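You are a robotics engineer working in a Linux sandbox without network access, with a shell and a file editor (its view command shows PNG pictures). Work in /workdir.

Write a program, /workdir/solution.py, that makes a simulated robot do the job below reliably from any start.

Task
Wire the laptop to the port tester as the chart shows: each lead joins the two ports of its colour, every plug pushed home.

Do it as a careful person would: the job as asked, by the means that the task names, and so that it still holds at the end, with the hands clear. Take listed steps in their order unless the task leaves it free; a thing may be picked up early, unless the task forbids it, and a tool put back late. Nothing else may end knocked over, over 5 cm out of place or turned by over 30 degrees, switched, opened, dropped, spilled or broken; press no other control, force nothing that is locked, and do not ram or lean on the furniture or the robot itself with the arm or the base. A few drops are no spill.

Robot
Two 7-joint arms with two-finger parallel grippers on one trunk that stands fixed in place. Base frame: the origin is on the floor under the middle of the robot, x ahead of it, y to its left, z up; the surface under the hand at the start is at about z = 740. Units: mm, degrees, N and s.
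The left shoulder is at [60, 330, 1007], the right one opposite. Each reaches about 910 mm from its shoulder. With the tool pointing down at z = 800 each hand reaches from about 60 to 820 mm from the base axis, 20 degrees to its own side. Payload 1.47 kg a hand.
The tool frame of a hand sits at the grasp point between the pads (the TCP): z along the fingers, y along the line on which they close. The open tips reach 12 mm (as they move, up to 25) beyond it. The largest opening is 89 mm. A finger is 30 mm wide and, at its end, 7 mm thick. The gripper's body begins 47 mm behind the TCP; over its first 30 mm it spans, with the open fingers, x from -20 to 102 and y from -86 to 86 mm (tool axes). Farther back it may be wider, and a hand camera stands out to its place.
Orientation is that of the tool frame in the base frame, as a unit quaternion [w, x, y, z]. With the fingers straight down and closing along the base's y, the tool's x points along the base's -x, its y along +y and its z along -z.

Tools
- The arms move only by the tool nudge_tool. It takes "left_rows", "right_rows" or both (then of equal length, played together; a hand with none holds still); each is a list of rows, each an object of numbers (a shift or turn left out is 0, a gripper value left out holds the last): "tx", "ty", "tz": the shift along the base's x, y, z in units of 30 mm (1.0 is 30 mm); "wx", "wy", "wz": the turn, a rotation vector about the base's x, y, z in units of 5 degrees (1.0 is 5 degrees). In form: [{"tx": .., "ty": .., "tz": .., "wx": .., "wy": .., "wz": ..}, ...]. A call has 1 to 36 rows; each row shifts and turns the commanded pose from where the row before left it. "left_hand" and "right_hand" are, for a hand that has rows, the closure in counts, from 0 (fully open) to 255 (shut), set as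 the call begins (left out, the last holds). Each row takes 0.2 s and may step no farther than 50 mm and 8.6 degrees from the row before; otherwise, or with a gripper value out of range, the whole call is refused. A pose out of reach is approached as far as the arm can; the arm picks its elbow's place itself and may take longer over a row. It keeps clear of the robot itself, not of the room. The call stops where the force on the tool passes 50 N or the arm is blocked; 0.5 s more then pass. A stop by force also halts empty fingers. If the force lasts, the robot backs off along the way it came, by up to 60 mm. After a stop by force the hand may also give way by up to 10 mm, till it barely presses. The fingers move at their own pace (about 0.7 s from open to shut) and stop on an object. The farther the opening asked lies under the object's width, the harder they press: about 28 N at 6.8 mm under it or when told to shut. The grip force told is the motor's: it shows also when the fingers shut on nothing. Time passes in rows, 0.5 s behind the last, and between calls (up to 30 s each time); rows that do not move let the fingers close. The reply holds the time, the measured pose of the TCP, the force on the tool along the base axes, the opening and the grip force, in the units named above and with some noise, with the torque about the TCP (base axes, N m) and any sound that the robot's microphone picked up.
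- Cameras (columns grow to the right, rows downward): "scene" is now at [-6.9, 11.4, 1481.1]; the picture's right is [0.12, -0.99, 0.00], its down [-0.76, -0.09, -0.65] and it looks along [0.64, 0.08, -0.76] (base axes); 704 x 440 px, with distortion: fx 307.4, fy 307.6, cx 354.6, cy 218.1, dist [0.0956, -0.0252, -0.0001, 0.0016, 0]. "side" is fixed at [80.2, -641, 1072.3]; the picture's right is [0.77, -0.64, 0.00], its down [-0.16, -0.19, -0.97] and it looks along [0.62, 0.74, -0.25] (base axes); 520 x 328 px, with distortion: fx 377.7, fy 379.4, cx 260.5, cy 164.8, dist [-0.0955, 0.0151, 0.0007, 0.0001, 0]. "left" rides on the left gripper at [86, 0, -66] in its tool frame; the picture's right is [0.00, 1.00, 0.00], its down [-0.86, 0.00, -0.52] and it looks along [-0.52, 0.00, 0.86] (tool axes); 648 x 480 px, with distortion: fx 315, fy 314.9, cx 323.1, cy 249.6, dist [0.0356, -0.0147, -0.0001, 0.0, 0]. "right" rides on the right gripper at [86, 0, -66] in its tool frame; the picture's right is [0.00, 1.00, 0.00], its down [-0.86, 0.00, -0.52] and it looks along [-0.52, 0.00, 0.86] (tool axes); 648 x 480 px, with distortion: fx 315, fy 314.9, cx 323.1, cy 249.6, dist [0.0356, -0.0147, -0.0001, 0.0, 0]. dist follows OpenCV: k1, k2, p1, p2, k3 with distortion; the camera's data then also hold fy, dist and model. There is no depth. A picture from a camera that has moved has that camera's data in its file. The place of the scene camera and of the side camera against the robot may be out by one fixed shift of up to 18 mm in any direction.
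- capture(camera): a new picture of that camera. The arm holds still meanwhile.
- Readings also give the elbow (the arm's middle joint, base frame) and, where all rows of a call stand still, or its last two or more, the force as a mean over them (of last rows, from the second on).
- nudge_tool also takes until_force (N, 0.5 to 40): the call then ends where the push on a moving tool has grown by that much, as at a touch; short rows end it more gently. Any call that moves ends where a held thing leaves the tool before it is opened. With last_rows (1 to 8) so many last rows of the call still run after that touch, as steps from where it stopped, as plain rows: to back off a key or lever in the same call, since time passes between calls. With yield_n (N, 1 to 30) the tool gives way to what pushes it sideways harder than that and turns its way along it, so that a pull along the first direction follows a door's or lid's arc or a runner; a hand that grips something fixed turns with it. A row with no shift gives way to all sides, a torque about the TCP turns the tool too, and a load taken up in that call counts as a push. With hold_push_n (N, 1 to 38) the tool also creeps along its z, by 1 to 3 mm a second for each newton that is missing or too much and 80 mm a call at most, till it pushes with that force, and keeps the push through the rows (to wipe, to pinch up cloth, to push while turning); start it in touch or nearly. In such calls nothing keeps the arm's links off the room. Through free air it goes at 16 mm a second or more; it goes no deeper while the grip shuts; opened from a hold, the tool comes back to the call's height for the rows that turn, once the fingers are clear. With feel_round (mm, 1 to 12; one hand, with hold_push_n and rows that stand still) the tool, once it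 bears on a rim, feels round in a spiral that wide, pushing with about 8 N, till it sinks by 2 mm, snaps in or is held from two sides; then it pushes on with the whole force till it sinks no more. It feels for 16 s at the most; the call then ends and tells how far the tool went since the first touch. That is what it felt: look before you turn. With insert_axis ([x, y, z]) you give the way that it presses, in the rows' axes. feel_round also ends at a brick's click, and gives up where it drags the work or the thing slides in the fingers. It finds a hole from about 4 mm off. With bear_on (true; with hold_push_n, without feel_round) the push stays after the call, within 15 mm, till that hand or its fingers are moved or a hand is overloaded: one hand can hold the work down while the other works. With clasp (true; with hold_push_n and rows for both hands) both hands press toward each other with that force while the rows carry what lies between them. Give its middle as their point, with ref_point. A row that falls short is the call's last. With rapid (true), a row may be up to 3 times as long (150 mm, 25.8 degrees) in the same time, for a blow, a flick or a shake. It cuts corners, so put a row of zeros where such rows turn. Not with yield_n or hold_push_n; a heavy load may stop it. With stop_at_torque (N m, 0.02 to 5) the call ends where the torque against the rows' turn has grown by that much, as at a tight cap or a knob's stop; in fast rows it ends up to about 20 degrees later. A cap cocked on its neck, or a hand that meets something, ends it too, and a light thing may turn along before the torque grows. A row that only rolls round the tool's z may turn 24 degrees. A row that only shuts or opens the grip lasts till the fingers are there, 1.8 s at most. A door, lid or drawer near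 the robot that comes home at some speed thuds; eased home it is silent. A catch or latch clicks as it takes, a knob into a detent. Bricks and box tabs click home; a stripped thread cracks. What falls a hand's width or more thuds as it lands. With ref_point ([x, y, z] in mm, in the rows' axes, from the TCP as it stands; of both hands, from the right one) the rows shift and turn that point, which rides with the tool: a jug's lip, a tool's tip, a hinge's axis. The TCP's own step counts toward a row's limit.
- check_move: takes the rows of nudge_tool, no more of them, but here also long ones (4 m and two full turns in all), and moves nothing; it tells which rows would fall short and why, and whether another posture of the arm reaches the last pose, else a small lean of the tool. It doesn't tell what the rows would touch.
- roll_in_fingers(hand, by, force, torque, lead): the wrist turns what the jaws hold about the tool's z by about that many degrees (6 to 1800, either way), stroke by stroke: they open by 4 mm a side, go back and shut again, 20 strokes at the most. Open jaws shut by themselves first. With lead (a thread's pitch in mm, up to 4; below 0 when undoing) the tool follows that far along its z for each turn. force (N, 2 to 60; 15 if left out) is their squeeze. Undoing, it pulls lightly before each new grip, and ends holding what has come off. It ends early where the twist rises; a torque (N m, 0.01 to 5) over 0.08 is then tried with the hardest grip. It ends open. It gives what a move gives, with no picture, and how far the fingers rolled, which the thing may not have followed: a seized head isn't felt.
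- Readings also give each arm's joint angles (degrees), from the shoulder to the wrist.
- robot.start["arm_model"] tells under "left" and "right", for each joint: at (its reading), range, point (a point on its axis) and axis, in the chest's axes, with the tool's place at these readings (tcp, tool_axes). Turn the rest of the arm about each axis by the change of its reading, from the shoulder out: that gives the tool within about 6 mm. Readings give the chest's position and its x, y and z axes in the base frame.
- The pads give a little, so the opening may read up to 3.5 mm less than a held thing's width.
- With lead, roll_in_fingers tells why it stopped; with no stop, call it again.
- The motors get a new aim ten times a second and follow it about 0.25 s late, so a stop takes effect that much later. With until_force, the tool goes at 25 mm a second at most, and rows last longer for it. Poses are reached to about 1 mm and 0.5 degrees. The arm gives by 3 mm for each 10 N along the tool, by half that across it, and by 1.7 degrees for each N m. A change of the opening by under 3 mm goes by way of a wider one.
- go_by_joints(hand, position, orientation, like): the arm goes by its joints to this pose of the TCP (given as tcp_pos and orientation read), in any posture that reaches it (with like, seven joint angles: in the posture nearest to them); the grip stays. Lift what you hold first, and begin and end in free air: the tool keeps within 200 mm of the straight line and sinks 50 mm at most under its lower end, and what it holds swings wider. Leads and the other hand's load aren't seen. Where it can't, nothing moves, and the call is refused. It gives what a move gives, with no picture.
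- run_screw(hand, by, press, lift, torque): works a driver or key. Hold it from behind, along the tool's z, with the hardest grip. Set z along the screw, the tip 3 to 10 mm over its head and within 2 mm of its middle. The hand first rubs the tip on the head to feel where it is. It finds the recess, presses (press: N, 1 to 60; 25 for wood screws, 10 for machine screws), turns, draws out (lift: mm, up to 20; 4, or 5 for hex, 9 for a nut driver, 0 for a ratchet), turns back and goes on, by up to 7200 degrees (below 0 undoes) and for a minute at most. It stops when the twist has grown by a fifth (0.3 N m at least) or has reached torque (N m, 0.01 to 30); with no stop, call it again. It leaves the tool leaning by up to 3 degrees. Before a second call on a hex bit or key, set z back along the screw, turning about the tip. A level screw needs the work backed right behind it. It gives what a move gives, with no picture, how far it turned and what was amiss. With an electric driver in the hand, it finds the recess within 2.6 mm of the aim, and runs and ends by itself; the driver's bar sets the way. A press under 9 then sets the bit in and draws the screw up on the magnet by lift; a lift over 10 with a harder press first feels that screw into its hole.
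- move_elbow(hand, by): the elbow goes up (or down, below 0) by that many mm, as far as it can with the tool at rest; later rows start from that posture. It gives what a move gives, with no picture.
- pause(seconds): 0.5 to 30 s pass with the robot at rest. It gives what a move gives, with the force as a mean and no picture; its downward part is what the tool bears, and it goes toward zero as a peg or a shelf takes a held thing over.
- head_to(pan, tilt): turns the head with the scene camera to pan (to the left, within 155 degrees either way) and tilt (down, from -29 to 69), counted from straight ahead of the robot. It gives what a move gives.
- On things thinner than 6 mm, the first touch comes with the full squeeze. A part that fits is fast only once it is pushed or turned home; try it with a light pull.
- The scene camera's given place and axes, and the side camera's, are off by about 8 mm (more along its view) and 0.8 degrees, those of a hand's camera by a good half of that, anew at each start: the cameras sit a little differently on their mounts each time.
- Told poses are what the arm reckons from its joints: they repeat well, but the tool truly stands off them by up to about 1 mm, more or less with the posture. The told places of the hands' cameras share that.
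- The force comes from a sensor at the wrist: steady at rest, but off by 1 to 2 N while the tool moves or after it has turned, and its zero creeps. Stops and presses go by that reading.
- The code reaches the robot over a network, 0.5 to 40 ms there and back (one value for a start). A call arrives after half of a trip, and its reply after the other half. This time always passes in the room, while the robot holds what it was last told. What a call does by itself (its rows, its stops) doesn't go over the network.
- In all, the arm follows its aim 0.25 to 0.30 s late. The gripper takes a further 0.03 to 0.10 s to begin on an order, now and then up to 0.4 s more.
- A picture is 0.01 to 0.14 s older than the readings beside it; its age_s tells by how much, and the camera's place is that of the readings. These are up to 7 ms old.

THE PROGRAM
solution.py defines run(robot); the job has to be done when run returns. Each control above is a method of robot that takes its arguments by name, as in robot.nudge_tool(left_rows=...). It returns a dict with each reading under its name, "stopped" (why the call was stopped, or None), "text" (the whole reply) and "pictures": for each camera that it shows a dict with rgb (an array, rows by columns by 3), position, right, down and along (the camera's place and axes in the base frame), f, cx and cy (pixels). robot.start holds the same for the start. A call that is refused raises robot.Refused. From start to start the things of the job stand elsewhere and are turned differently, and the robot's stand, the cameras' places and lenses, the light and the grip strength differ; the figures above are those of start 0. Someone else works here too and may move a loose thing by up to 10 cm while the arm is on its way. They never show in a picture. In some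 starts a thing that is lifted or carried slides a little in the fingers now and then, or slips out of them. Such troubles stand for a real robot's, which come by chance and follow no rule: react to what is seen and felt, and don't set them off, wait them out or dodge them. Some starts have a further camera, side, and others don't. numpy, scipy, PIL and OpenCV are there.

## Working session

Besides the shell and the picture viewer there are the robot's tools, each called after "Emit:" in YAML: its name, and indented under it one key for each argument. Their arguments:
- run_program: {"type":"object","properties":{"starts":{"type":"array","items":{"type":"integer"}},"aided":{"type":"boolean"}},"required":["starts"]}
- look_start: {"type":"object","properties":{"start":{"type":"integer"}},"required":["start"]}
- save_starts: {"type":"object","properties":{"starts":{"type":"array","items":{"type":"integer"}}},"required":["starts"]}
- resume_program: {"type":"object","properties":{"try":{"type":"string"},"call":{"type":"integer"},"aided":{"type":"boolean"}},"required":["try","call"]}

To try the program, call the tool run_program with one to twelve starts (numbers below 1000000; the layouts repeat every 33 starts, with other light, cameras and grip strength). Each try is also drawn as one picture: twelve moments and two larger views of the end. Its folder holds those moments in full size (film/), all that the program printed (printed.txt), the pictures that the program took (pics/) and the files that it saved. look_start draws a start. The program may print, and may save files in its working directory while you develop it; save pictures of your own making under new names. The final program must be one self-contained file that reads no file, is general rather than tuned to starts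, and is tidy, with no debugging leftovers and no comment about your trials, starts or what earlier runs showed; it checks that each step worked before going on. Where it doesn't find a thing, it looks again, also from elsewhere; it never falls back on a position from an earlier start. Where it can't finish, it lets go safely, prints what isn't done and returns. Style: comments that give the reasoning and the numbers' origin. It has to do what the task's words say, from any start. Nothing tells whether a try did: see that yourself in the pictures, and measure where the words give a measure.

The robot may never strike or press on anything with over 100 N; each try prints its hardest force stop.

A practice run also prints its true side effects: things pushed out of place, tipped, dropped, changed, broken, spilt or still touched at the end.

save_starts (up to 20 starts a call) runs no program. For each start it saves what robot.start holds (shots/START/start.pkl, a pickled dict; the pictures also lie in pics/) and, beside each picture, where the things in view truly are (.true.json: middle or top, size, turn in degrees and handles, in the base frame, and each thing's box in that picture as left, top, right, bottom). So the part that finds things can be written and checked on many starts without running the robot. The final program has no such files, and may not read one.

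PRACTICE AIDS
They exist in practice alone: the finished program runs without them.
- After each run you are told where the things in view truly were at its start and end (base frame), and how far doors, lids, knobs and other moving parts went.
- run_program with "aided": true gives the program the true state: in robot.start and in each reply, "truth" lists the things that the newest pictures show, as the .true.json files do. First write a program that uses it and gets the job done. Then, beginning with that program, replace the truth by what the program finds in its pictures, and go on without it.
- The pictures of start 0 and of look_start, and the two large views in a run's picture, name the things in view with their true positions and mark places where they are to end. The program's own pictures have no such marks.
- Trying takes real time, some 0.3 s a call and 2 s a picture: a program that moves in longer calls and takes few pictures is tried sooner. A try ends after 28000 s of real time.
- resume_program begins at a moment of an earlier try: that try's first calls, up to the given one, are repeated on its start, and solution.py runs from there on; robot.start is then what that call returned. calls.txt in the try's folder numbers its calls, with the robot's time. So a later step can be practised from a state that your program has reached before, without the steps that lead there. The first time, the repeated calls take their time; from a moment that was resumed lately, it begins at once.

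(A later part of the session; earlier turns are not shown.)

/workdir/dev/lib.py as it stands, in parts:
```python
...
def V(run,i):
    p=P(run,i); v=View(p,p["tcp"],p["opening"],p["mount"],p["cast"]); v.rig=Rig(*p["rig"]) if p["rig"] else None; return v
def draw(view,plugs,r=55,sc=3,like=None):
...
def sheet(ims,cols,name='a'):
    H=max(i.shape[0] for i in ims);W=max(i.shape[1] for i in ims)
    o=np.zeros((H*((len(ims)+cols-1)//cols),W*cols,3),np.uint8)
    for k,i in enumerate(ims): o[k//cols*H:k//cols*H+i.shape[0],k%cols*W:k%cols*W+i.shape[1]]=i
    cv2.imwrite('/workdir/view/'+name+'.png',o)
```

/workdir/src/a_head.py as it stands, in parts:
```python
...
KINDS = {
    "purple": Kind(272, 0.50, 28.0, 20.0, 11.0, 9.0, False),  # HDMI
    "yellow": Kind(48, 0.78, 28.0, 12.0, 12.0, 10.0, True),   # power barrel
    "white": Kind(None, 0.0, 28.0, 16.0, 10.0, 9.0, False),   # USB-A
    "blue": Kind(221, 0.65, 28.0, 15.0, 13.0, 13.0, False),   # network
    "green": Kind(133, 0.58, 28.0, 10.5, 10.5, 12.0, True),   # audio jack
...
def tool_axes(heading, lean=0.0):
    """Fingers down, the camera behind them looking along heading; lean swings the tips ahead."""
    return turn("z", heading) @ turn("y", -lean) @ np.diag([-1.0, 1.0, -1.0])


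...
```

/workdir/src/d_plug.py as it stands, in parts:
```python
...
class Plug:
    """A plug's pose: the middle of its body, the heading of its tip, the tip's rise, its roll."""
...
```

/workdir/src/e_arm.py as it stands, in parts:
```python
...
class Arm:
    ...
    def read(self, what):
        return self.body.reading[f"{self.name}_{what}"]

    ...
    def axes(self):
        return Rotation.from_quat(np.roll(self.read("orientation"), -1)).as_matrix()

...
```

```bash
cd /workdir && cat src/g_job.py
```

```text
# ----------------------------------------------------------------------------------------------
# The job
# ----------------------------------------------------------------------------------------------

GRIP_BACK = 4.0
HANG = 312.0
HANG_BACK = 50.0
OVER_LOOPS = 135.0


class Setback(Exception):
    """A step didn't work out; the table has to be looked at again."""


class Job:
    def __init__(self, robot):
        self.body = Body(robot)
        self.arms = self.body.arms
        self.home = set()
        self.setbacks = dict.fromkeys(KINDS, 0)
        self.crossings = set()
        self.rig = self.table = None

    def other(self, arm):
        return self.arms[arm is self.arms[0]]

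    def park(self, arm):
        arm.go((np.array([400.0, arm.side * 560.0, 1020.0]), arm.side * 160.0), step=48)

    def get_ready(self):
        for arm in self.arms:
            arm.unwind(np.array([470.0, arm.side * 230.0, 1000.0]), arm.side * 15.0)
        for arm in self.arms:
            arm.cast = colour_cast(arm.look(), 0.0)
            arm.rig, score = search_rig(arm.look(), np.arange(500, 760, 4.0), np.arange(-350, 350, 4.0), np.arange(-12, 12.1, 3))
            note("rig", arm.cast, arm.rig.origin, score)
        for arm in self.arms:
            self.park(self.other(arm))
            y = arm.side * np.clip(arm.side * arm.rig.origin[1] + 20, -80, 150) - arm.rig.origin[1]
            poses = ((-35, 70, 5), (10, 125, 5), (-50, 170, 15), (-30, 150, 70), (-20, 150, 125), (-20, 150, 180))
            views = []
            for x, z, heading in poses if abs(arm.heading) < 90 else poses[::-1]:
                arm.go((arm.rig.at((x, y, z)), arm.side * heading), opening=22, rest=2)
                views.append(arm.look())
            arm.go((arm.rig.at((-110, y, z)), arm.heading), (arm.rig.at((-110, y, FINGER_REACH + 8)), arm.side * max(abs(arm.heading), 30)))
            arm.shift(-16 * UP, step=1, until_force=3)
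            arm.rig.origin[2] = arm.place[2] - FINGER_REACH
            arm.shift(150 * UP)
            arm.mount, arm.rig, share = calibrate(views, arm.rig)
            note("share", share)
        self.rig = Rig(*np.mean([(*arm.rig.origin, arm.rig.heading) for arm in self.arms], 0))

    def next_row(self, colour):
        return next((row for row in ROWS if (row, colour) not in self.home), None)

    def survey(self, wide):
        x, y, _ = self.rig.origin
        self.table = Table(self.rig, self.home, (x - STRIP - 20, x + (330 if wide else 120)), (y - 520, y + 600))
        for x, y, heading in ((50, 256, 90), (-30, 230, 180))[not wide:]:
            routes = {}
            for arm in self.arms:
                place = arm.within(self.rig.at((x, arm.side * y, 260)))
                if abs(arm.read("joint angles")[2]) > 45:
                    arm.unwind(arm.within(np.r_[arm.aim[:2], place[2]], 30), arm.bearable(arm.heading, arm.aim, 140))
                routes[arm] = arm.route([(place, arm.side * heading)])
            self.body.play(routes, opening=0, rest=1)
            for arm in self.arms:
                self.table.add(arm.look(), [c for c in KINDS if self.next_row(c)])
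        note("survey", *["%s(%.0f,%.0f,h%.0f q%.2f c%.2f)" % (p.colour, *p.middle[:2], p.heading, p.quality, p.crowding) for p in self.table.plugs])
        if wide:
            self.crossings = self.table.crossings()

    def serves(self, arm, row, colour):
        return arm.slack(seated(self.rig, row, colour).middle + 20 * UP) > 0

    def fits(self, arm, hold):
        opening = (hold.plug.kind.width if hold.plug else 6) + 8
        heading = arm.wound(hold.heading, hold.place)
        return (arm.slack(hold.place + FINGER_REACH * UP) > 8 and abs(arm.bearable(heading, hold.place, 160) - heading) < 1
                and hand_fits(self.rig, self.home, hold.place, hold.heading, opening))

    def choose(self):
        options = []
        for colour in filter(self.next_row, KINDS):
            row = self.next_row(colour)
            cost = 3.0 * self.setbacks[colour]
            if row == "tester":
                cost += 1 + ROWS[row].index(colour)
                cost += 15 * any((upper, colour) in self.crossings and self.next_row(upper) == row for upper in KINDS)
            else:
                low, high = sorted(self.rig.port(r, colour)[1] for r in ROWS)
                if any(low - 30 < self.rig.port("tester", c)[1] < high + 30 for c in KINDS if self.next_row(c) == "tester"):
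                    cost += 100
            for arm in self.arms:
                hold = next((h for h in sorted(self.table.plug_holds(colour), key=lambda h: h.cost) if self.fits(arm, h)), None)
                if hold is None or hold.cost > 25:
                    hold = next((h for h in sorted(self.table.plug_holds(colour) + self.table.cable_holds(colour), key=lambda h: h.cost) if self.fits(arm, h)), None)
                if hold:
                    ease = min(arm.slack(hold.place), arm.slack(self.rig.port(row, colour)) + 60)
                    options.append((cost + hold.cost + 0.6 * (not self.serves(arm, row, colour)) - 0.001 * ease, arm, hold))
        note("options", *["%s/%s/%s %.1f" % (h.colour, a.name[0], "p" if h.plug else "c", c) for c, a, h in options])
        return min(options, key=lambda option: option[0], default=(None, None, None))[1:]

    def close_look(self, arm, hold):
        for _ in range(3):
            place = arm.within(hold.place + 55 * toward(hold.heading) + OVER_LOOPS * UP)
            arm.go((place, arm.bearable(arm.wound(hold.heading, hold.place), place)), opening=25, rest=1)
            near = Table(arm.rig, self.home, *[(c - 130, c + 130) for c in hold.place[:2]])
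            near.add(arm.look(), [hold.colour] if hold.plug else [])
            holds = near.plug_holds(hold.colour) if hold.plug else near.cable_holds(hold.colour)
            holds.sort(key=lambda h: h.cost + 0.2 * np.linalg.norm(h.place - hold.place))
            if not hold.plug:
                holds = [h._replace(heading=hold.heading + (h.heading - hold.heading + 90) % 180 - 90) for h in holds]
            former, hold = hold, next((h for h in holds if self.fits(arm, h)), None)
            if hold is None:
                raise Setback("it is no longer where it was seen")
            note("close", hold.place, hold.heading, hold.cost, *((hold.plug.quality, hold.plug.crowding) if hold.plug else ()))
            if np.linalg.norm(hold.place - former.place) < 20 and abs(wrap(hold.heading - former.heading)) < 20:
                break
        return hold

    def grasp(self, arm, hold):
        kind, table = KINDS[hold.colour], arm.rig.origin[2]
        width = kind.width if hold.plug else 4.0
        heading = arm.wound(hold.heading, hold.place)
        arm.go((arm.within(hold.place + (OVER_LOOPS - 10) * UP, 2), heading), (hold.place + (FINGER_REACH + 9) * UP, heading), opening=max(width, 6) + 8, step=30)
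        arm.shift(-12 * UP, step=1.5, until_force=3)
        touched = arm.place[2] - FINGER_REACH - table
        arm.shift((arm.place[2] + 0.7 - arm.aim[2]) * UP)
        arm.shift(np.zeros(3), opening=0, rest=2)
        if hold.plug and arm.opening > width + 1.5:
            arm.grip(width + 8)
            arm.shift(4 * UP)
            arm.shift(np.zeros(3), opening=0, rest=2)
        arm.width = arm.opening
        note("grasp", hold.colour, "touched", touched, "w", arm.opening)
        if not 0.55 * width < arm.opening < width + 2:
            raise Setback("the fingers don't hold what they should")
        clean = hold.plug and hold.plug.quality > 0.8 and abs(arm.opening - width) < 1.2 and touched < 4.8
        if hold.plug:
            middle = np.r_[hold.plug.middle[:2], table + (touched if abs(touched) < 1.2 else 0.0) + kind.height / 2]
            arm.offset = (middle - arm.place) @ arm.axes * (1, 0, 1)
            note("offset", arm.offset)
            arm.look()
        return clean

    def carry(self, arm, *stops, **options):
        done = arm.go(*stops, **options)
        if abs(arm.opening - arm.width) > 1.5:
            raise Setback("lost on the way")
        if not done:
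            raise Setback("stopped on the way")

    def set_down(self, arm, hold, root):
        colour, table = hold.colour, self.table
        anchor = anchor_of(self.rig, self.home, colour)
        if anchor is None:
            reach, tail = np.linalg.norm((arm.aim - root)[:2]), 30.0 if hold.plug else 80.0
        else:
            reach = 255.0 if hold.plug else np.linalg.norm(hold.place - anchor)
            tail = 30.0 if hold.plug else np.clip(290 - reach, 60, 150)
        places = table.places[::8, ::8].reshape(-1, 1, 3)
        bends = np.arange(-75.0, 76.0, 15.0)
        headings = arm.heading + wrap(heading_of(places - root) + bends - arm.heading)
        ends = places + (tail - 20) * toward(headings)
        room = table.room(colour)
        spare = reach - 8 - 0.25 * abs(bends) - np.linalg.norm(places - root, axis=2)
        cost = (3 * np.maximum(30 - table.read(room, places), 0) + 3 * np.maximum(45 - table.read(room, ends), 0)
                + np.maximum(70 - np.minimum(table.read(table.inward, places), table.read(table.inward, ends)), 0) ** 1.3
                + 0.1 * abs(np.linalg.norm((places - arm.aim)[..., :2], axis=2) - 60) + 0.1 * abs(bends)
                + 0.05 * abs(headings - arm.heading) + 2 * np.maximum(self.rig.local(ends)[..., 0] + 50, 0))
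        cost += 0.3 * np.maximum(spare, 0) + (0 if anchor is None else 1000 * (spare < 0))
        cost += 1000 * (arm.slack(places + FINGER_REACH * UP) < 15) + 1000 * (arm.bearable(headings, places) != headings)
        takers = [a for a in self.arms if self.serves(a, self.next_row(colour), colour)]
        cost += 3 * np.maximum(40 - np.max([a.slack(ends + FINGER_REACH * UP) for a in takers], 0), 0)
        for index in np.argsort(cost, axis=None)[:300]:
            i, j = np.unravel_index(index, cost.shape)
            if hand_fits(self.rig, self.home, places[i, 0], headings[i, j], arm.width + 10):
                break
        goal, heading = places[i, 0] + (FINGER_REACH + 2) * UP, headings[i, j]
        note("set down", goal, heading, cost[i, j], "reach", reach, "tail", tail)
        stops = []
        for part, turned in ((0.1, 0.0), (0.5, 0.35), (0.9, 0.75)):
            place = np.r_[(arm.aim + part * (goal - arm.aim))[:2], table.z + OVER_LOOPS]
            if anchor is not None:
                taut = np.linalg.norm(place - 22 * UP - anchor) / (reach - 12)
                place = anchor + 22 * UP + (place - 22 * UP - anchor) / max(taut, 1.0)
            stops.append((arm.within(place), arm.heading + turned * (heading - arm.heading)))
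        self.carry(arm, *stops, (goal + 8 * UP, heading), step=20)
        arm.shift(-8 * UP, step=2, until_force=3)
        arm.grip(arm.width + 10)
        arm.go((arm.within(goal + OVER_LOOPS * UP), heading))

    def lay_spot(self, arm, colour):
        table = self.table
        anchor = np.r_[anchor_of(self.rig, {("tester", colour)}, colour)[:2], table.z]
        runs, spans = np.meshgrid(np.arange(-89.0, 90.0, 2.0), np.arange(150.0, 276.0, 12.5))
        tips = anchor - spans[..., None] * toward(runs)
        headings = arm.bearable(runs, tips + 80 * toward(runs), 145)
        room = table.room(colour)
        free = np.min([table.read(room, tips + back * toward(runs)) for back in (0, 20, 40, 60)], 0)
        cost = 2 * np.maximum(45 - free, 0) + 0.4 * (275 - spans) + 0.05 * abs(headings - runs)
        cost += 0.02 * np.maximum(110 - table.read(table.inward, tips), 0) ** 1.8
        for plug in table.plugs:
            if plug.colour != colour:
                gaps = [np.linalg.norm(tips + part * (anchor - 70 * self.rig.axes[:, 0] - tips) - plug.middle, axis=2)
                        for part in np.linspace(0.2, 1, 15)]
                cost += np.maximum(50 - np.min(gaps, 0), 0)
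        cost += 3 * np.maximum(-arm.slack(tips + HANG_BACK * toward(headings) + HANG * UP), 0)
        takers = [a for a in self.arms if self.serves(a, "laptop", colour)]
        cost += 40 * (np.max([a.slack(tips + 25 * toward(runs) + 25 * UP) for a in takers], 0) < 25)
        best = np.unravel_index(cost.argmin(), cost.shape)
        note("lay", cost[best], tips[best], headings[best], runs[best], spans[best], free[best])
        return tips[best], headings[best], runs[best]

    def lay_out(self, arm, colour):
        tip, last, run = self.lay_spot(arm, colour)
        first = arm.heading
        y = self.rig.local(arm.aim - 60 * toward(first))[1]
        top = arm.within(self.rig.at((-115, np.sign(y) * max(abs(y), 215) if abs(y) > 120 else y, HANG + 65)), 15)
        self.carry(arm, (arm.aim + 60 * UP, first), (top, arm.bearable(first, top)), step=25, ramp=4)

        def hand(along, height):
            return arm.within(tip + along * toward(run) + HANG_BACK * toward(last) + height * UP, 3)

        self.carry(arm, (hand(-20, HANG + 45), last), ramp=5.4)
        end = arm.rig.port("tester", colour) - 55 * arm.rig.axes[:, 0] + 75 * UP
        self.carry(arm, (hand(-20, HANG + 10), last), (hand(90, HANG - 27), last), (hand(170, HANG - 97), 0.7 * last), (end, 0.0), step=22)
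        return tip

    def insert(self, arm, row, colour):
        kind, rig = KINDS[colour], arm.rig
        ahead = rig.axes[:, 0]
        goal = seated(rig, row, colour).middle - tool_axes(rig.heading) @ arm.offset
        before = goal - 32 * ahead
        anchor = anchor_of(rig, self.home, colour)
        if anchor is not None:
            out = (arm.aim - anchor)[:2]
            lifted = np.r_[anchor[:2] + out * min(1.0, 195 / np.linalg.norm(out)), rig.origin[2] + OVER_LOOPS]
            via = rig.at((-70, rig.local((anchor + goal) / 2)[1], OVER_LOOPS + 10))
            above = np.r_[before[:2], rig.origin[2] + OVER_LOOPS - 5]
            self.carry(arm, (arm.aim + 20 * UP, arm.heading), (arm.within(lifted), arm.heading), (via, 0.4 * arm.heading),
                       (above, rig.heading), (before, rig.heading), rest=2)
        else:
            self.carry(arm, (before, rig.heading), rest=2)
        arm.look()
        self.carry(arm, (goal - (kind.tip + 3) * ahead, rig.heading))
        arm.shift((kind.tip + 9) * ahead, step=1.5, until_force=6)
        told = self.body.told
        short = (goal - arm.place) @ ahead
        note("contact", row, colour, "short", short, "tip", kind.tip, "off", arm.place - goal)
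        if short > kind.tip - 2.5:
            arm.shift(np.zeros(3), rest=2, hold_push_n=20, feel_round=3, insert_axis=list(map(float, ahead)))
        else:
            arm.shift((short + 14) * ahead, step=1.5, until_force=16)
        told += self.body.told
        short = (goal - arm.place) @ ahead
        note("pushed", row, colour, "short", short, "snap" in told, "off", arm.place - goal)
        arm.shift(arm.place - arm.aim - 0.5 * ahead)
        if "snap" not in told and short > 1.5:
            arm.look()
            arm.shift(-25 * ahead)
            return False
        arm.grip(kind.width + 7)
        self.home.add((row, colour))
        arm.go((arm.within(np.r_[arm.aim[:2], rig.origin[2] + OVER_LOOPS + 15], 3), arm.heading))
        return True

    def attempt(self, arm, hold):
        colour, row = hold.colour, self.next_row(hold.colour)
        note("JOB", arm.name, colour, row, "plug" if hold.plug else "CABLE")
        self.park(self.other(arm))
        root = self.table.root(colour)
        hold = self.close_look(arm, hold)
        if self.grasp(arm, hold) and self.serves(arm, row, colour):
            if anchor_of(self.rig, self.home, colour) is None:
                root = self.lay_out(arm, colour)
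            if self.insert(arm, row, colour):
                return True
        self.set_down(arm, hold, root)
        return False

    def work(self):
        wide = True
        for _ in range(24):
            if len(self.home) == 14:
                break
            self.survey(wide)
            arm, hold = self.choose()
            if hold is None:
                if wide:
                    break
                wide = True
                continue
            wide = False
            try:
                self.setbacks[hold.colour] += not self.attempt(arm, hold)
            except Setback as setback:
                note("SETBACK", setback)
                self.setbacks[hold.colour] += 1
                arm.look()
                arm.grip(arm.opening + 10)
                arm.go((arm.within(np.r_[arm.aim[:2], max(arm.aim[2], 900)]), arm.heading))
        self.survey(False)


def run(robot):
    job = Job(robot)
    job.get_ready()
    job.work()
    print(len(job.home), "home")
```

```bash
cd /workdir && ls dev runs shots | head -120 && cat dev/lib.py dev/br.py dev/top.py dev/sub.py dev/mont.py dev/tr.py dev/t4.py dev/lg.sh dev/seg.sh; du -sh runs
```

```text
dev:
base.py
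br.py
e1.py
e2.py
e3.py
e4.py
e5.py
g1.py
g2.py
g3.py
g4.py
g5.py
g6.py
kin.py
last.sh
lay.py
lay.txt
lg.sh
lib.py
mk.sh
mont.py
seg.sh
sub.py
t1.py
t2.py
t3.py
t4.py
top.py
tr.py

runs:
002_start1
004_start0
005_start0
006_start0
007_start0
007_start22
007_start32
007_start7
008_start6
008_start9
009_start9
010_start6
011_start1
011_start22
011_start3
011_start6
011_start8
011_start9

shots:
0
1
10
11
12
13
14
15
16
17
18
19
2
20
21
22
23
24
25
26
27
28
29
3
30
31
32
4
5
6
7
8
9
import glob,pickle,sys,os
for _f in sorted(glob.glob('/workdir/src/[a-y]*.py')): exec(compile(open(_f).read(),_f,'exec'))
np.set_printoptions(suppress=True, precision=2, linewidth=200)
def note(*a): print('  #',*[round(float(x),2) if isinstance(x,(float,np.floating)) else x for x in a])
def P(run,i):
    p=pickle.load(open(f"/workdir/runs/{run}/p{i:03d}.pkl","rb"))
    if p["rgb"].ndim<3: p["rgb"]=cv2.imdecode(p["rgb"],1)
    return p
def V(run,i):
    p=P(run,i); v=View(p,p["tcp"],p["opening"],p["mount"],p["cast"]); v.rig=Rig(*p["rig"]) if p["rig"] else None; return v
def draw(view,plugs,r=55,sc=3,like=None):
    c=view.project(plugs[0].middle); 
    M=np.array([[sc,0,-(c[0]-r)*sc],[0,sc,-(c[1]-r)*sc]])
    src=view.picture['rgb'][:,:,::-1] if like is None else cv2.cvtColor((view.likeness(like)*200).astype(np.uint8),cv2.COLOR_GRAY2BGR)
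    im=cv2.warpAffine(np.ascontiguousarray(src),M,(int(2*r*sc),int(2*r*sc)),flags=cv2.INTER_CUBIC)
    for p,col in zip(plugs,[(255,255,0),(255,0,255),(0,0,0)]*3):
        uv=(view.project(p.at(p.outline()))-c+r)*sc
        cv2.polylines(im,[cv2.convexHull((uv*16).astype(np.int32))],True,col,1,cv2.LINE_AA,4)
        t=(view.project(p.tip)-c+r)*sc; cv2.circle(im,tuple(t.astype(int)),2,col,-1)
    cv2.putText(im,'%.2f'%plugs[0].quality,(2,12),0,.4,(0,0,255),1)
    return im
def sheet(ims,cols,name='a'):
    H=max(i.shape[0] for i in ims);W=max(i.shape[1] for i in ims)
    o=np.zeros((H*((len(ims)+cols-1)//cols),W*cols,3),np.uint8)
    for k,i in enumerate(ims): o[k//cols*H:k//cols*H+i.shape[0],k%cols*W:k%cols*W+i.shape[1]]=i
    cv2.imwrite('/workdir/view/'+name+'.png',o)
import sys,re,glob
# brief: one line per attempt
for run in sorted(sum([glob.glob('/workdir/runs/'+a) for a in sys.argv[1:] if a[0]!='-'],[])):
    print('==',run.split('/')[-1]); out=[]; pic=0; call=0; ok=True
    for l in open(run+'/log.txt'):
        w=l.split()
        if l.startswith('  pic'): pic=int(w[1][1:])
        elif l.startswith('    >c'):
            call=int(w[0][2:])
            if out:
                if 'passed its limit' in l: out[-1]+=' FORCE@c%d'%call
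                if 'thud' in l: out[-1]+=' THUD@c%d'%call
                if 'left the' in l or 'slid' in l or 'slip' in l: out[-1]+=' SLIP@c%d'%call
        elif l.startswith('# JOB'): out.append('p%d c%d %s %s %s%s'%(pic,call,w[2][0],w[3],w[4][0].upper(),'' if w[5]=='plug' else ' '+' '.join(w[5:])))
        elif l.startswith('# cover'): out.append(re.sub("[(){}',]",'',l[2:].strip()))
        elif not l.startswith('#'): out.append('ERR '+l.rstrip())
        elif not out: pass
        elif w[1]=='grasp': out[-1]+=' t%s w%s'%(w[4],w[6])
        elif w[1]=='lay': out[-1]+=' lay%.0f'%float(w[2])
        elif w[1]=='set': out[-1]+=' SETDOWN'
        elif w[1]=='contact': out[-1]+=' in%.0f'%(float(w[7])-float(w[5]))
        elif w[1]=='pushed': out[-1]+=' s%.1f%s'%(float(w[5]),'' if w[6]=='True' else ' NOSNAP')
        elif w[1].isupper(): out[-1]+=' '+l[2:].strip()[:60]
    for o in out:
        if '-a' in sys.argv or re.search('[A-Z]{3}',o): print(o)
        elif o[0]=='p': print('   ok',*o.split()[2:5],end=';')
    print()
exec(open('/workdir/dev/lib.py').read())
# top.py [cols=2] run:lastpic,lastpic ...   (lastpic = right picture of a survey)
ims=[]; args=sys.argv[1:]; cols=2
if args[0].isdigit(): cols=int(args.pop(0))
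for a in args:
    run,ids=a.split(':')
    for i in map(int,ids.split(',')):
        l,r=V(run,i-1),V(run,i); s=1.3*cols/2
        x,y=np.meshgrid(np.arange(110,-240,-s),np.arange(480,-440,-s),indexing='ij')
        pts=r.rig.at(np.stack([x,y,x*0+3],-1))
        A,B=[flatten(v.picture['rgb'],v.project(pts).astype(np.float32))[:,:,::-1] for v in(l,r)]
        im=np.ascontiguousarray(np.where((y>0)[...,None],A,B)); cv2.putText(im,'%s p%d'%(run[9:],i),(2,14),0,.5,(0,255,255)); im[:,-2:]=0; ims.append(im)
sheet(ims,cols)
def sub(f,a,b):
    f='/workdir/src/'+[x for x in __import__('os').listdir('/workdir/src') if x.startswith(f)][0]
    s=open(f).read(); assert a in s,(f,a); open(f,'w').write(s.replace(a,b,1))
import sys,pickle,cv2,numpy as np
# usage: mont.py out cols scale [crop=x0,y0,x1,y1] files...
out,cols,sc=sys.argv[1],int(sys.argv[2]),float(sys.argv[3]); fs=sys.argv[4:]; crop=None
if fs[0].startswith('crop='): crop=list(map(int,fs[0][5:].split(','))); fs=fs[1:]
ims=[]
for f in fs:
    im=cv2.imdecode(pickle.load(open(f,'rb'))['rgb'],1)[:,:,::-1] if f.endswith('pkl') else cv2.imread(f)
    if crop: im=im[crop[1]:crop[3],crop[0]:crop[2]]
    im=cv2.resize(np.ascontiguousarray(im),None,fx=sc,fy=sc,interpolation=cv2.INTER_CUBIC if sc>1 else cv2.INTER_AREA)
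    cv2.putText(im,f.split('/')[-1][:-4],(4,16),0,.5,(0,255,255),1)
    ims.append(im)
H=max(i.shape[0] for i in ims);W=max(i.shape[1] for i in ims)
o=np.zeros((H*((len(ims)+cols-1)//cols),W*cols,3),np.uint8)
for k,i in enumerate(ims): o[k//cols*H:k//cols*H+i.shape[0],k%cols*W:k%cols*W+i.shape[1]]=i
cv2.imwrite('/workdir/view/'+out+'.png',o)
import sys,pickle,numpy as np
run,col=sys.argv[1:3]
for i in sys.argv[3:]:
    p=pickle.load(open(f'/workdir/runs/{run}/p{int(i):03d}.pkl','rb'))
    print(i,p['tcp'],[(t['centre'],t.get('yaw'),t.get('size')) for t in p['truth'] or [] if t['name'].startswith(col+' plug')])
exec(open('/workdir/dev/lib.py').read())
import time
def show(t,name='a',holds=()):
    im=np.zeros(t.x.shape+(3,),np.uint8); im[t.grey]=90
    for c,k in KINDS.items():
        col=(255,255,255) if k.hue is None else cv2.cvtColor(np.uint8([[[k.hue/2,255,255]]]),cv2.COLOR_HSV2BGR)[0,0]
        im[t.colours[c]]=np.array(col)//3; im[t.lead(c)>0]=col
    for h in holds:
        a=(h.place[:2]-t.corner)[::-1]; b=a+20*toward(h.heading)[1::-1]; cv2.arrowedLine(im,tuple(a.astype(int)),tuple(b.astype(int)),(255,255,0),1)
    return im[::-1,::-1]
if __name__=='__main__':
  ims=[]
  for run,ids,home in(('008_start6',(17,18),[]),('008_start9',(17,18),[]),('008_start9',(53,54),['purple','white','blue','green','red'])):
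    vs=[V(run,i) for i in ids]; rig=vs[0].rig; x,y,_=rig.origin; t0=time.time()
    t=Table(rig,{('tester',c) for c in home},(x-235,x+120),(y-520,y+600))
    for v in vs: t.add(v,KINDS)
    print(time.time()-t0,["%s(%.0f,%.0f,h%.0f q%.2f c%.2f)" % (p.colour, *p.middle[:2], p.heading, p.quality, p.crowding) for p in t.plugs]); t0=time.time()
    print(t.crossings(),time.time()-t0); t0=time.time()
    H=sum([t.cable_holds(c)[:1] for c in KINDS],[]); print(time.time()-t0,[(h.colour,round(h.cost)) for h in H])
    ims.append(show(t,holds=H))
  sheet(ims,1)
grep -v '^    >' /workdir/runs/$1/log.txt | grep -v '^# unwind.*None' | tr '\n' '~' | sed 's/~  pic p\([0-9]*\) [a-z]*/ [\1]/g' | tr '~' '\n' | cut -c1-${2:-200}
# seg.sh run c0 c1
awk -v a=$2 -v b=$3 '/^    >c/{n=substr($1,3)+0} n>=a&&n<=b' /workdir/runs/$1/log.txt | sed -e 's/^ *//' -e 's/ r[0-9]* / /' -e 's/  */ /g' -e 's/\[ /[/g' -e 's/ \]/]/g' -e 's/stopped in row \([0-9]*\) ([a-z]* hand)/stop\1/' | cut -c1-${4:-230}
1.1G	runs
```

View /workdir/start0/pics/000_scene.png

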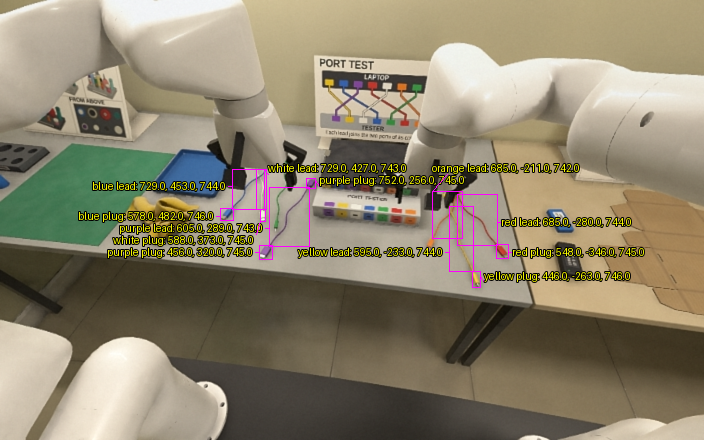

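```bash
cd /workdir && python dev/br.py -a '011_start8' '011_start3' '011_start6' && python dev/top.py 2 011_start8:20,29,39,49,59,69,79,89 && ls runs/011_start8 | grep -v pkl; ls shots/0 shots/0/pics
```

```text
== 011_start3
cover green purple: 70 purple green: 60
p20 c43 r yellow T t0.2 w11.7 lay29 in2 s-1.4
p25 c65 l white T t-0.2 w16.0 lay52 in4 s-0.4
p30 c87 l blue T t0.0 w15.2 lay83 in7 s-0.0
p35 c109 r red T t0.2 w16.0 lay6 in3 s0.0
p40 c132 r orange T t8.8 w0.0 SETBACK the fingers don't hold what they should
p44 c145 r orange T t8.8 w0.0 SETBACK the fingers don't hold what they should
p48 c158 r orange T t8.5 w0.0 SETBACK the fingers don't hold what they should
p52 c171 r orange T t8.5 w0.0 SETBACK the fingers don't hold what they should
p56 c184 r orange T t8.6 w0.0 SETBACK the fingers don't hold what they should
p60 c197 r orange T t11.4 w0.0 SETBACK the fingers don't hold what they should
p64 c210 r orange T t8.8 w0.0 SETBACK the fingers don't hold what they should
p68 c223 r orange T t8.6 w0.0 SETBACK the fingers don't hold what they should
p72 c236 r green T CABLE t0.2 w3.1 SETDOWN
p75 c250 l purple T t-0.3 w19.9 lay50 in4 s-0.1
p80 c272 l blue L t-0.1 w14.8 in8 s0.0
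p85 c291 r yellow L t0.2 w12.1 in6 s-0.8
p90 c310 r purple L t0.0 w19.9 in3 s4.1 NOSNAP SETDOWN
p96 c334 r purple L t-0.1 w19.9 in3 s6.1 NOSNAP SETDOWN
p102 c357 r purple L t-0.1 w19.9 in2 s-0.7 NOSNAP
p107 c376 l green T t0.0 w10.9 lay16 in8 s-0.8
p112 c398 r red L t0.0 w16.0 in3 s0.0
p117 c418 r white L t0.2 w16.0 in8 s-3.0 NOSNAP
p122 c438 r orange T t0.1 w12.9 lay10 in3 s-0.5
p127 c460 r green L t0.0 w10.9 in8 s-0.7

== 011_start6
cover green purple: 25 purple green: 1
p20 c43 r yellow T t-0.4 w12.1 lay39 in4 s-0.3
p25 c65 l white T t0.1 w16.0 lay41 in4 s-0.1
p30 c87 l blue T t-0.1 w15.1 lay57 in7 s0.4
p35 c109 r red T t-0.3 w16.0 lay13 in1 s-0.2
p40 c132 r orange T FORCE@c141 t3.4 w13.9 lay19 in10 s-3.2 NOSNAP
p45 c154 l purple T t3.4 w20.1 lay5 THUD@c165 in1 s-1.7
p50 c177 l yellow L t0.1 w12.1 in3 s0.1
p55 c197 l blue L t-0.1 w15.1 in7 s0.0
p60 c216 l purple L t-0.1 w20.1 in3 s0.7
p65 c235 l green T t3.6 w10.9 lay82 in4 s4.7 NOSNAP SETDOWN
p71 c261 r green T t0.2 w10.9 lay58 in-0 s5.2 NOSNAP SETDOWN
p77 c288 r green T t4.1 w10.9 lay57 in12 s-2.5 NOSNAP
p82 c310 r red L t-0.1 w16.0 in1 s-1.4
p87 c329 r orange L t-0.2 w13.3 in1 s-0.1
p92 c348 l white L t-0.2 w16.0 in3 s0.1
p97 c367 r green L CABLE SETBACK it is no longer where it was seen
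p101 c376 r green L CABLE SETBACK it is no longer where it was seen
p105 c385 r green L CABLE SETBACK it is no longer where it was seen
p109 c394 r green L CABLE SETBACK it is no longer where it was seen
p113 c403 r green L CABLE SETBACK it is no longer where it was seen
p117 c412 r green L CABLE SETBACK it is no longer where it was seen
p121 c421 r green L CABLE SETBACK it is no longer where it was seen
p125 c430 r green L CABLE SETBACK it is no longer where it was seen
p129 c439 r green L CABLE SETBACK it is no longer where it was seen

== 011_start8
cover 
p20 c43 l purple T t-0.2 w20.1 lay3 in-0 s-0.0
p25 c65 l yellow T t0.2 w12.1 lay37 in5 s-0.4
p30 c87 l yellow L t-0.1 w12.1 in6 s-0.9
p36 c108 l white T t-0.0 w16.1 lay19 in-0 s-1.1
p41 c130 l purple L t-0.2 w20.1 in2 s-0.0
p46 c150 l blue T t0.1 w15.2 lay32 in8 s0.2
p51 c172 l blue L t3.8 w15.2 in8 s0.3
p56 c191 l green T t0.1 w10.8 lay35 in7 s-0.5
p61 c213 l white L t-0.4 w16.1 in3 s0.1
p66 c232 r red T t-0.2 w16.1 lay32 in2 s-0.3
p71 c255 r red L t-0.1 w16.1 SETDOWN
p75 c270 l red L t0.2 w16.1 in2 s-0.3
p80 c291 r orange T t0.2 w13.3 lay9 in3 s0.0
p85 c313 r orange L t-0.0 w13.3 in0 s0.3
p90 c332 l green L t4.1 w10.8 in1 s10.7 NOSNAP SETDOWN
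p96 c356 l green L t0.1 w10.8 in1 s4.7 NOSNAP SETDOWN
p102 c379 r green L t-0.2 w10.8 in7 s-0.1

calls.txt
film
film.png
log.txt
pics
printed.txt
solution.py
shots/0:
pics
start.pkl

shots/0/pics:
000_left.json
000_left.png
000_left.true.json
000_right.json
000_right.png
000_right.true.json
000_scene.json
000_scene.png
000_scene.true.json
000_side.json
000_side.png
000_side.true.json
```

View /workdir/view/a.png

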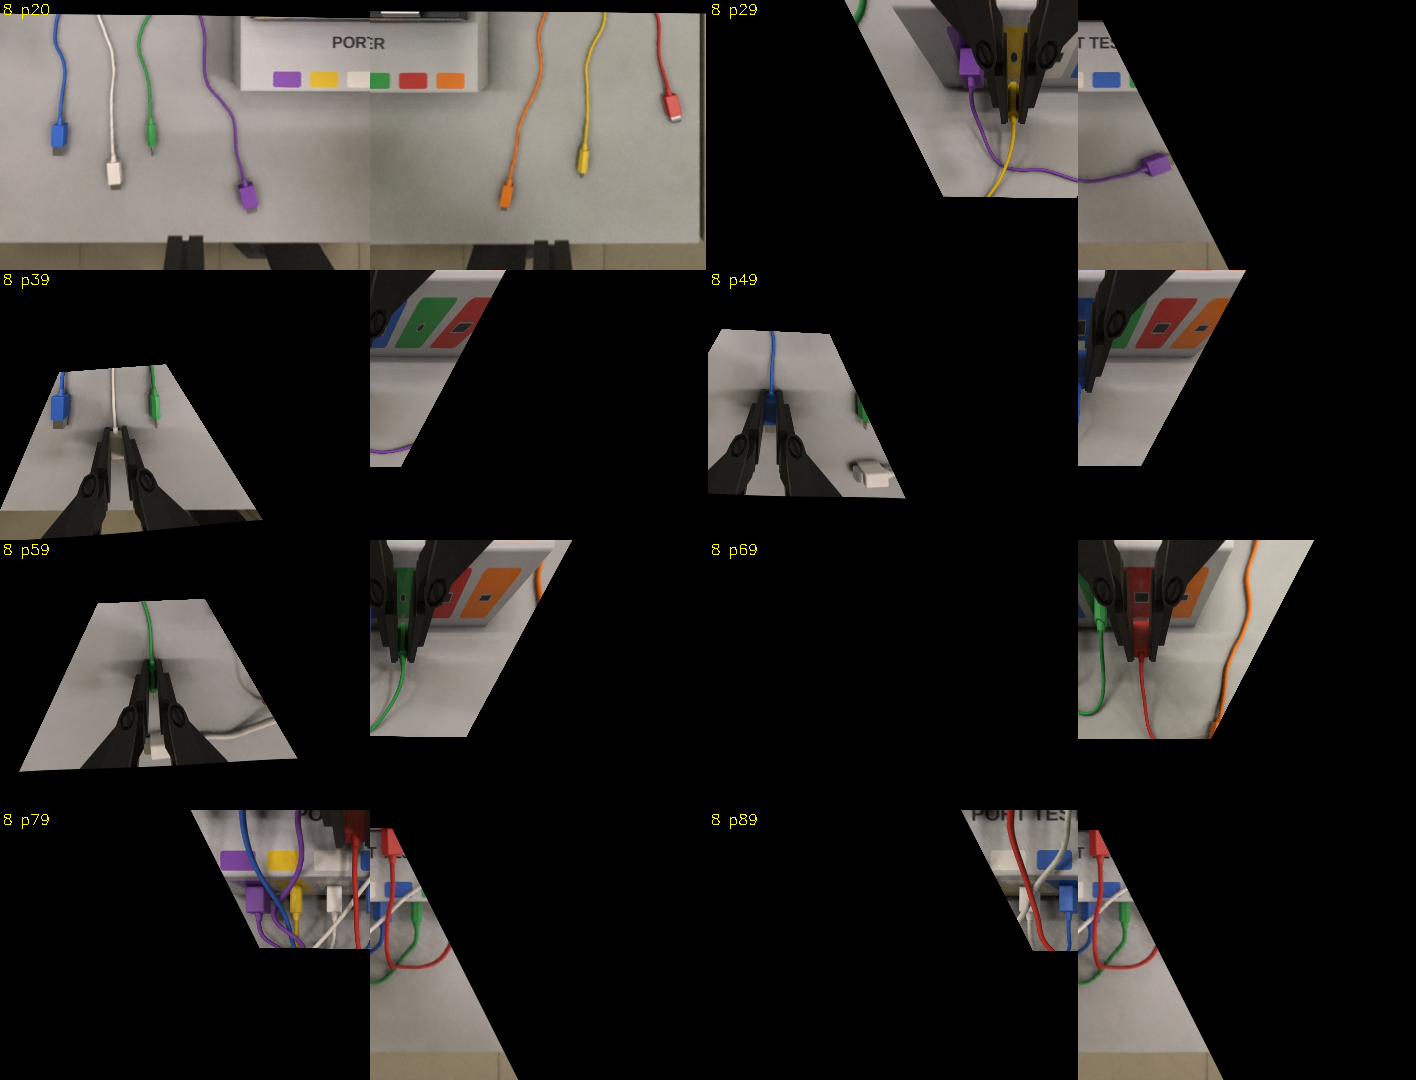

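```bash
cd /workdir && python dev/top.py 2 011_start8:25,30,36,41,46,56,66,80,90,107
```

```text
(no output)
```

View /workdir/view/a.png

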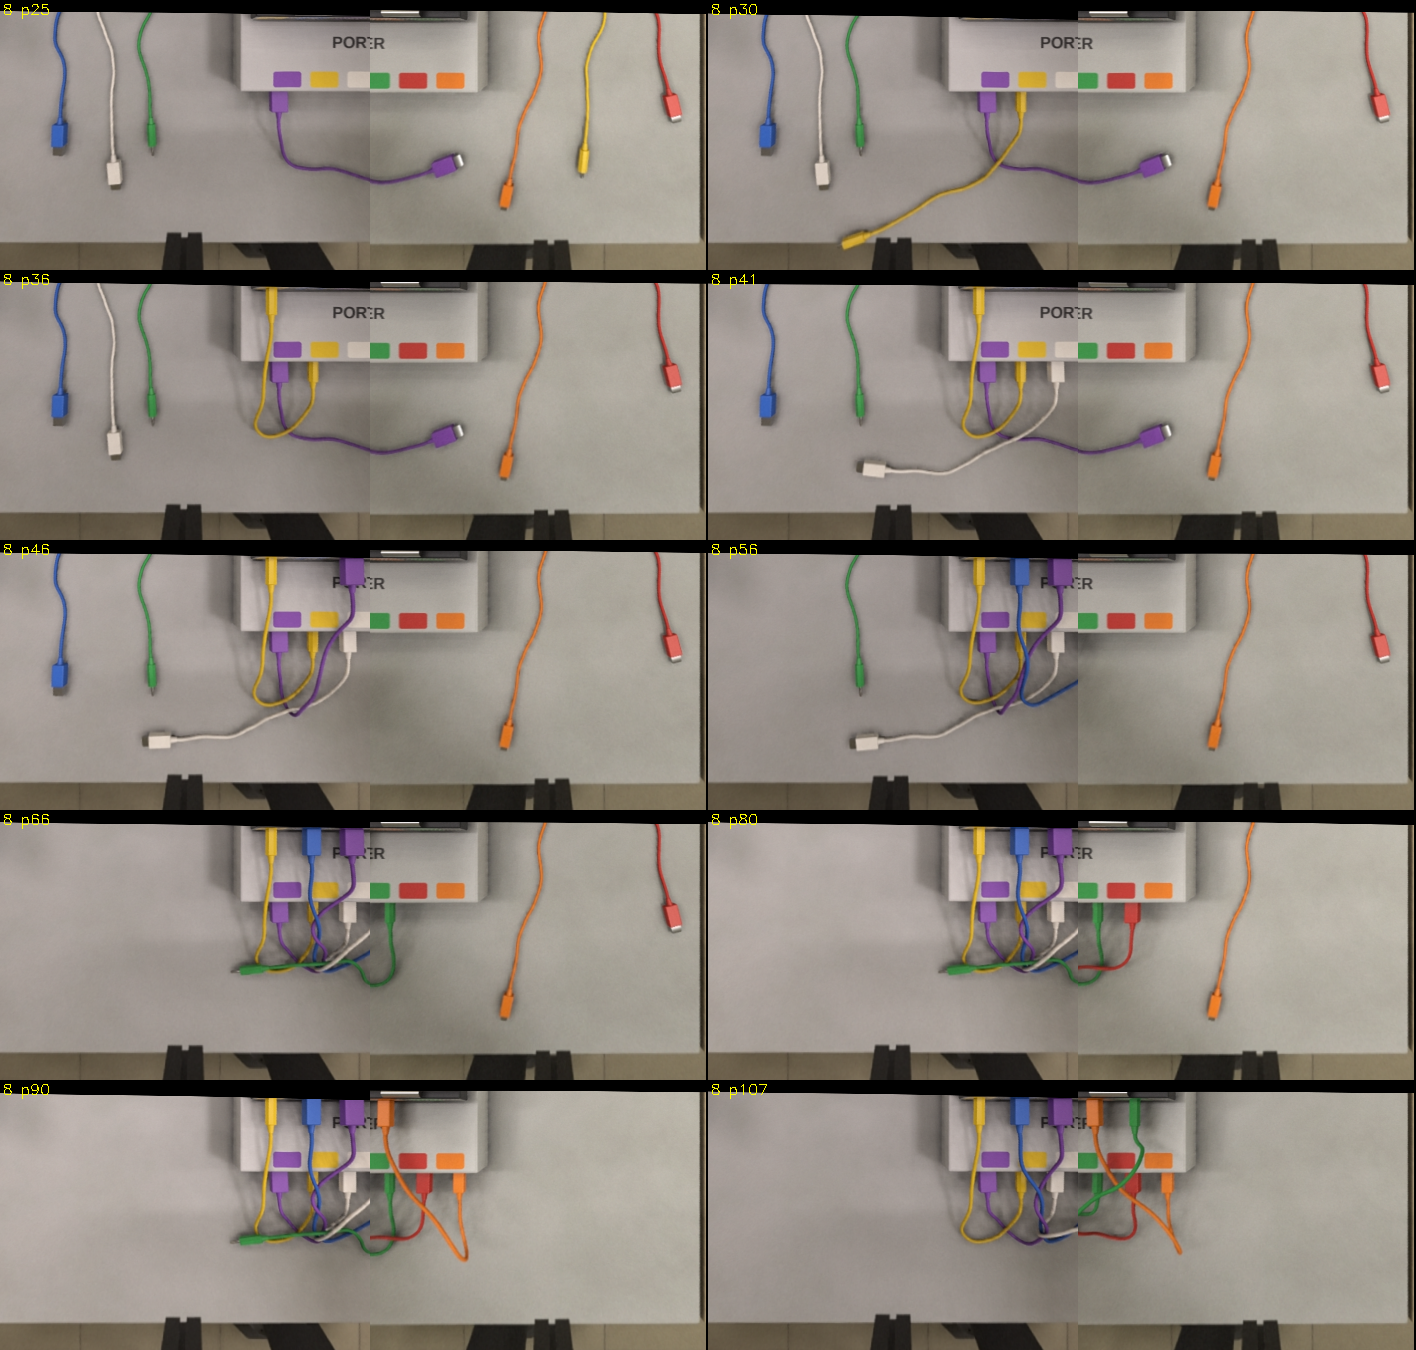

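```bash
cd /workdir && sh dev/seg.sh 011_start3 316 329 200; cd runs; python ../dev/mont.py a 6 0.8 crop=175,120,475,480 011_start3/p09{2,3,4,8,9}.pkl 011_start3/p100.pkl 011_start3/p1{04,05,19,20}.pkl 011_start8/p09{8,9}.pkl 011_start8/p100.pkl 011_start6/p07{3,4,5,9}.pkl 011_start6/p080.pkl
```

```text
>c316 t613 r [451.6 213.1 774.4] h-275 e [-0.4 -0.6 0.1] [0.2 -0. 0.1] F [0.4, 0.1, 0.1] w 28.1 [56 52 -4 71 4 57 148] 
>c317 t616 r [451.5 212.9 762.4] h-275 e [-0.1 0.2 3.] [-0. 0. -0.1] F [-0.5, -0.3, 0.4] w 28.1 [57 53 -4 71 4 56 148] stop8: touch
>c318 t616 r [451.4 213.1 766.1] h-275 e [0. -0.1 0.5] [0.2 -0. 0.2] F [-0.1, -0.3, -0.1] w 28.1 [57 53 -4 71 4 56 148] 
>c319 t618 r [451.4 213.1 766.2] h-275 e [0. -0.1 0.3] [0.1 -0. 0.1] F [-0.1, -0.1, -0.3] w 19.9 [57 53 -4 71 4 56 148] 
# grasp purple touched 0.0 w 19.9
# offset [-4.05 -0. 20.91]
pic p092 right
>c321 t626 r [618.2 -42.5 873.4] h-24 e [0.7 0.4 -0.3] [-0. -0.2 -0.1] F [-0.3, -0.6, -0.1] w 19.9 [4 40 32 82 -22 64 -116] 
>c322 t628 r [640.2 -49.4 827.] h-0 e [-0.2 0.1 -0.7] [0.1 -0.1 -0.3] F [-0.4, -0.3, -0.2] w 19.9 [3 48 34 78 -28 62 -139] 
pic p093 right
>c324 t628 r [660.2 -49.4 827.] h-0 e [-0.1 -0.3 0.3] [0.1 -0.1 0.1] F [-0.4, -0.3, 0.1] w 19.9 [4 51 33 72 -28 65 -141] 
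>c325 t630 r [678.2 -49.5 827.1] h0 e [-12. 0.2 -1.2] [0.1 0.3 0.1] F [1.5, 0.7, -1.3] w 19.9 [5 53 33 68 -28 66 -142] stop7: touch
# contact laptop purple short 5.99 tip 9.0 off [-5.99 0.14 -1.11]
>c326 t632 r [686.2 -49.3 825.9] h0 e [-18.1 0.4 0.1] [-0.5 -0. 0.1] F [-0.6, -0.3, -0.4] w 19.9 [6 54 32 67 -28 67 -142] stop8: touch
# pushed laptop purple short 4.09 False off [-4.09 0.54 -1.01]
>c327 t633 r [667.6 -48.9 826.] h0 e [0.4 -0.2 -0.1] [0.5 -0.3 0.] F [0.5, 0.5, -2.2] w 19.9 [5 53 33 68 -28 66 -142] 
pic p094 right
>c329 t634 r [642.7 -48.9 826.] h0 e [0.4 0.1 1.4] [0.5 -0.4 -0.1] F [-0.6, -0.5, 0.4] w 19.9 [3 48 34 78 -28 62 -140] 
# set down [471. -160. 767.4] -45.61 31.49 reach 255.0 tail 30.0
```

View /workdir/view/a.png

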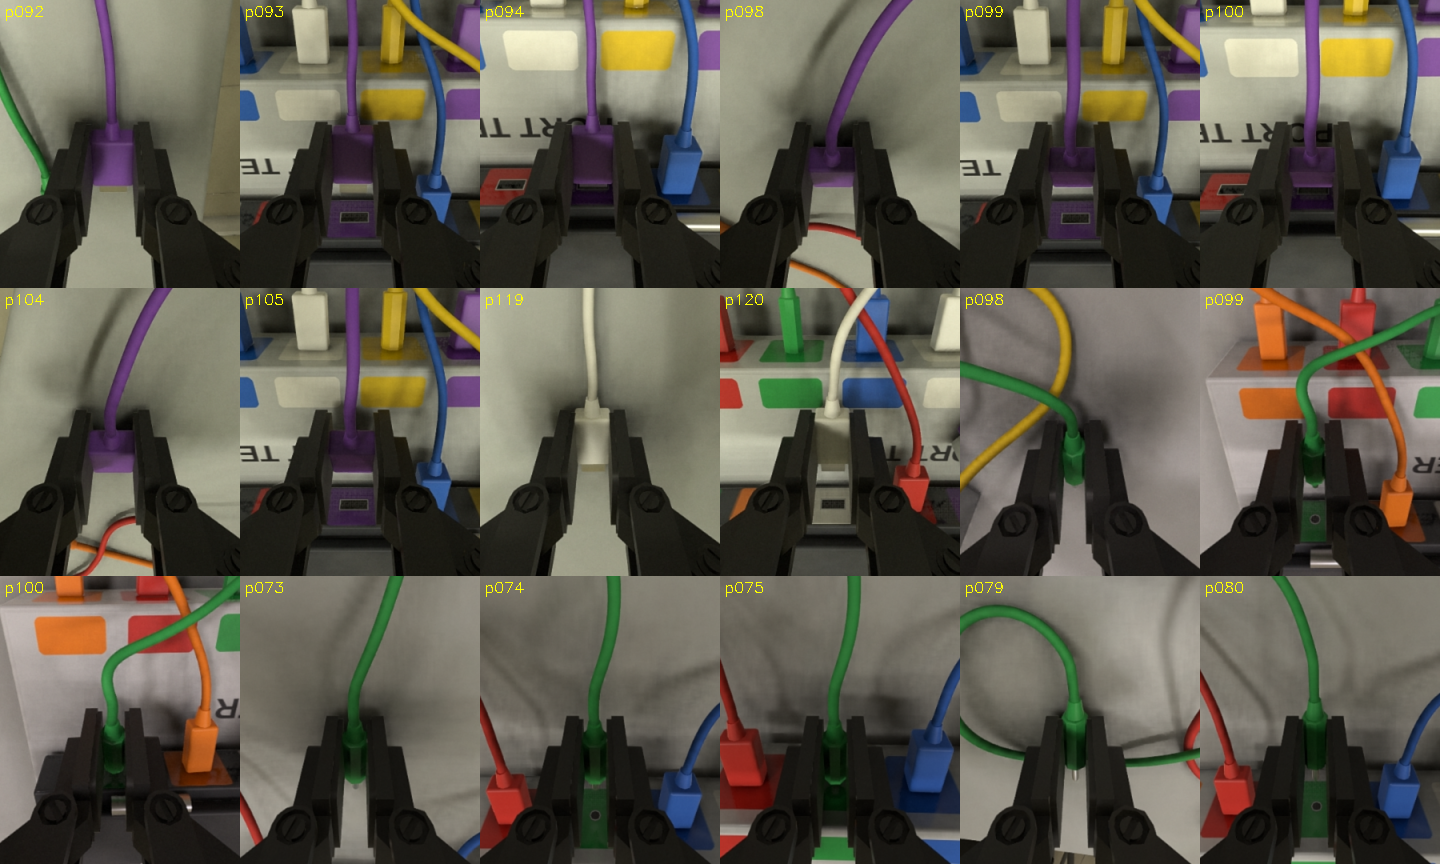

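```bash
cd /workdir && cat > dev/h1.py <<'E'
exec(open('/workdir/dev/lib.py').read())
import re
def cases(pat):
    out=[]
    for run in sorted(glob.glob('/workdir/runs/'+pat)):
        run=run.split('/')[-1]; cur=None
        for l in open(f'/workdir/runs/{run}/log.txt'):
            w=l.split()
            if l.startswith('# JOB'): cur=dict(run=run,arm=w[2],col=w[3],row=w[4],pics=[],pre=[]); 
            elif cur is None: pass
            elif l.startswith('  pic'): cur['pics' if 'w' in cur else 'pre'].append(int(w[1][1:]))
            elif l.startswith('# grasp'): cur['t']=float(w[4]); cur['w']=float(w[6])
            elif l.startswith('# offset'): cur['off']=np.array(re.findall(r'-?[\d.]+',l),float)
            elif l.startswith('# pushed'): cur['s']=float(w[5]); cur['snap']=w[6]=='True'; out.append(cur); cur=None
    return out
def handview(run,i):
    v=V(run,i); R=v.tool_axes@np.diag([-1.,1,-1])
    v.place=(v.place-v.tcp)@R; v.axes=v.axes@R; v.free[:]=1
    return v
if __name__=='__main__':
    C=cases('011_*'); ims=[]
    for col in KINDS:
        for c in [c for c in C if c['col']==col][1::2][:4]:
            v=handview(c['run'],c['pics'][1])
            p0=Plug(col,(-c['off'][0],0,-c['off'][2],0,0,0))
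            ims.append(draw(v,[p0],r=48,sc=2.1))
    sheet([ims[i*4+j] for j in range(4) for i in range(7) if i*4+j<len(ims)],7)
E
python dev/h1.py
```

```text
(no output)
```

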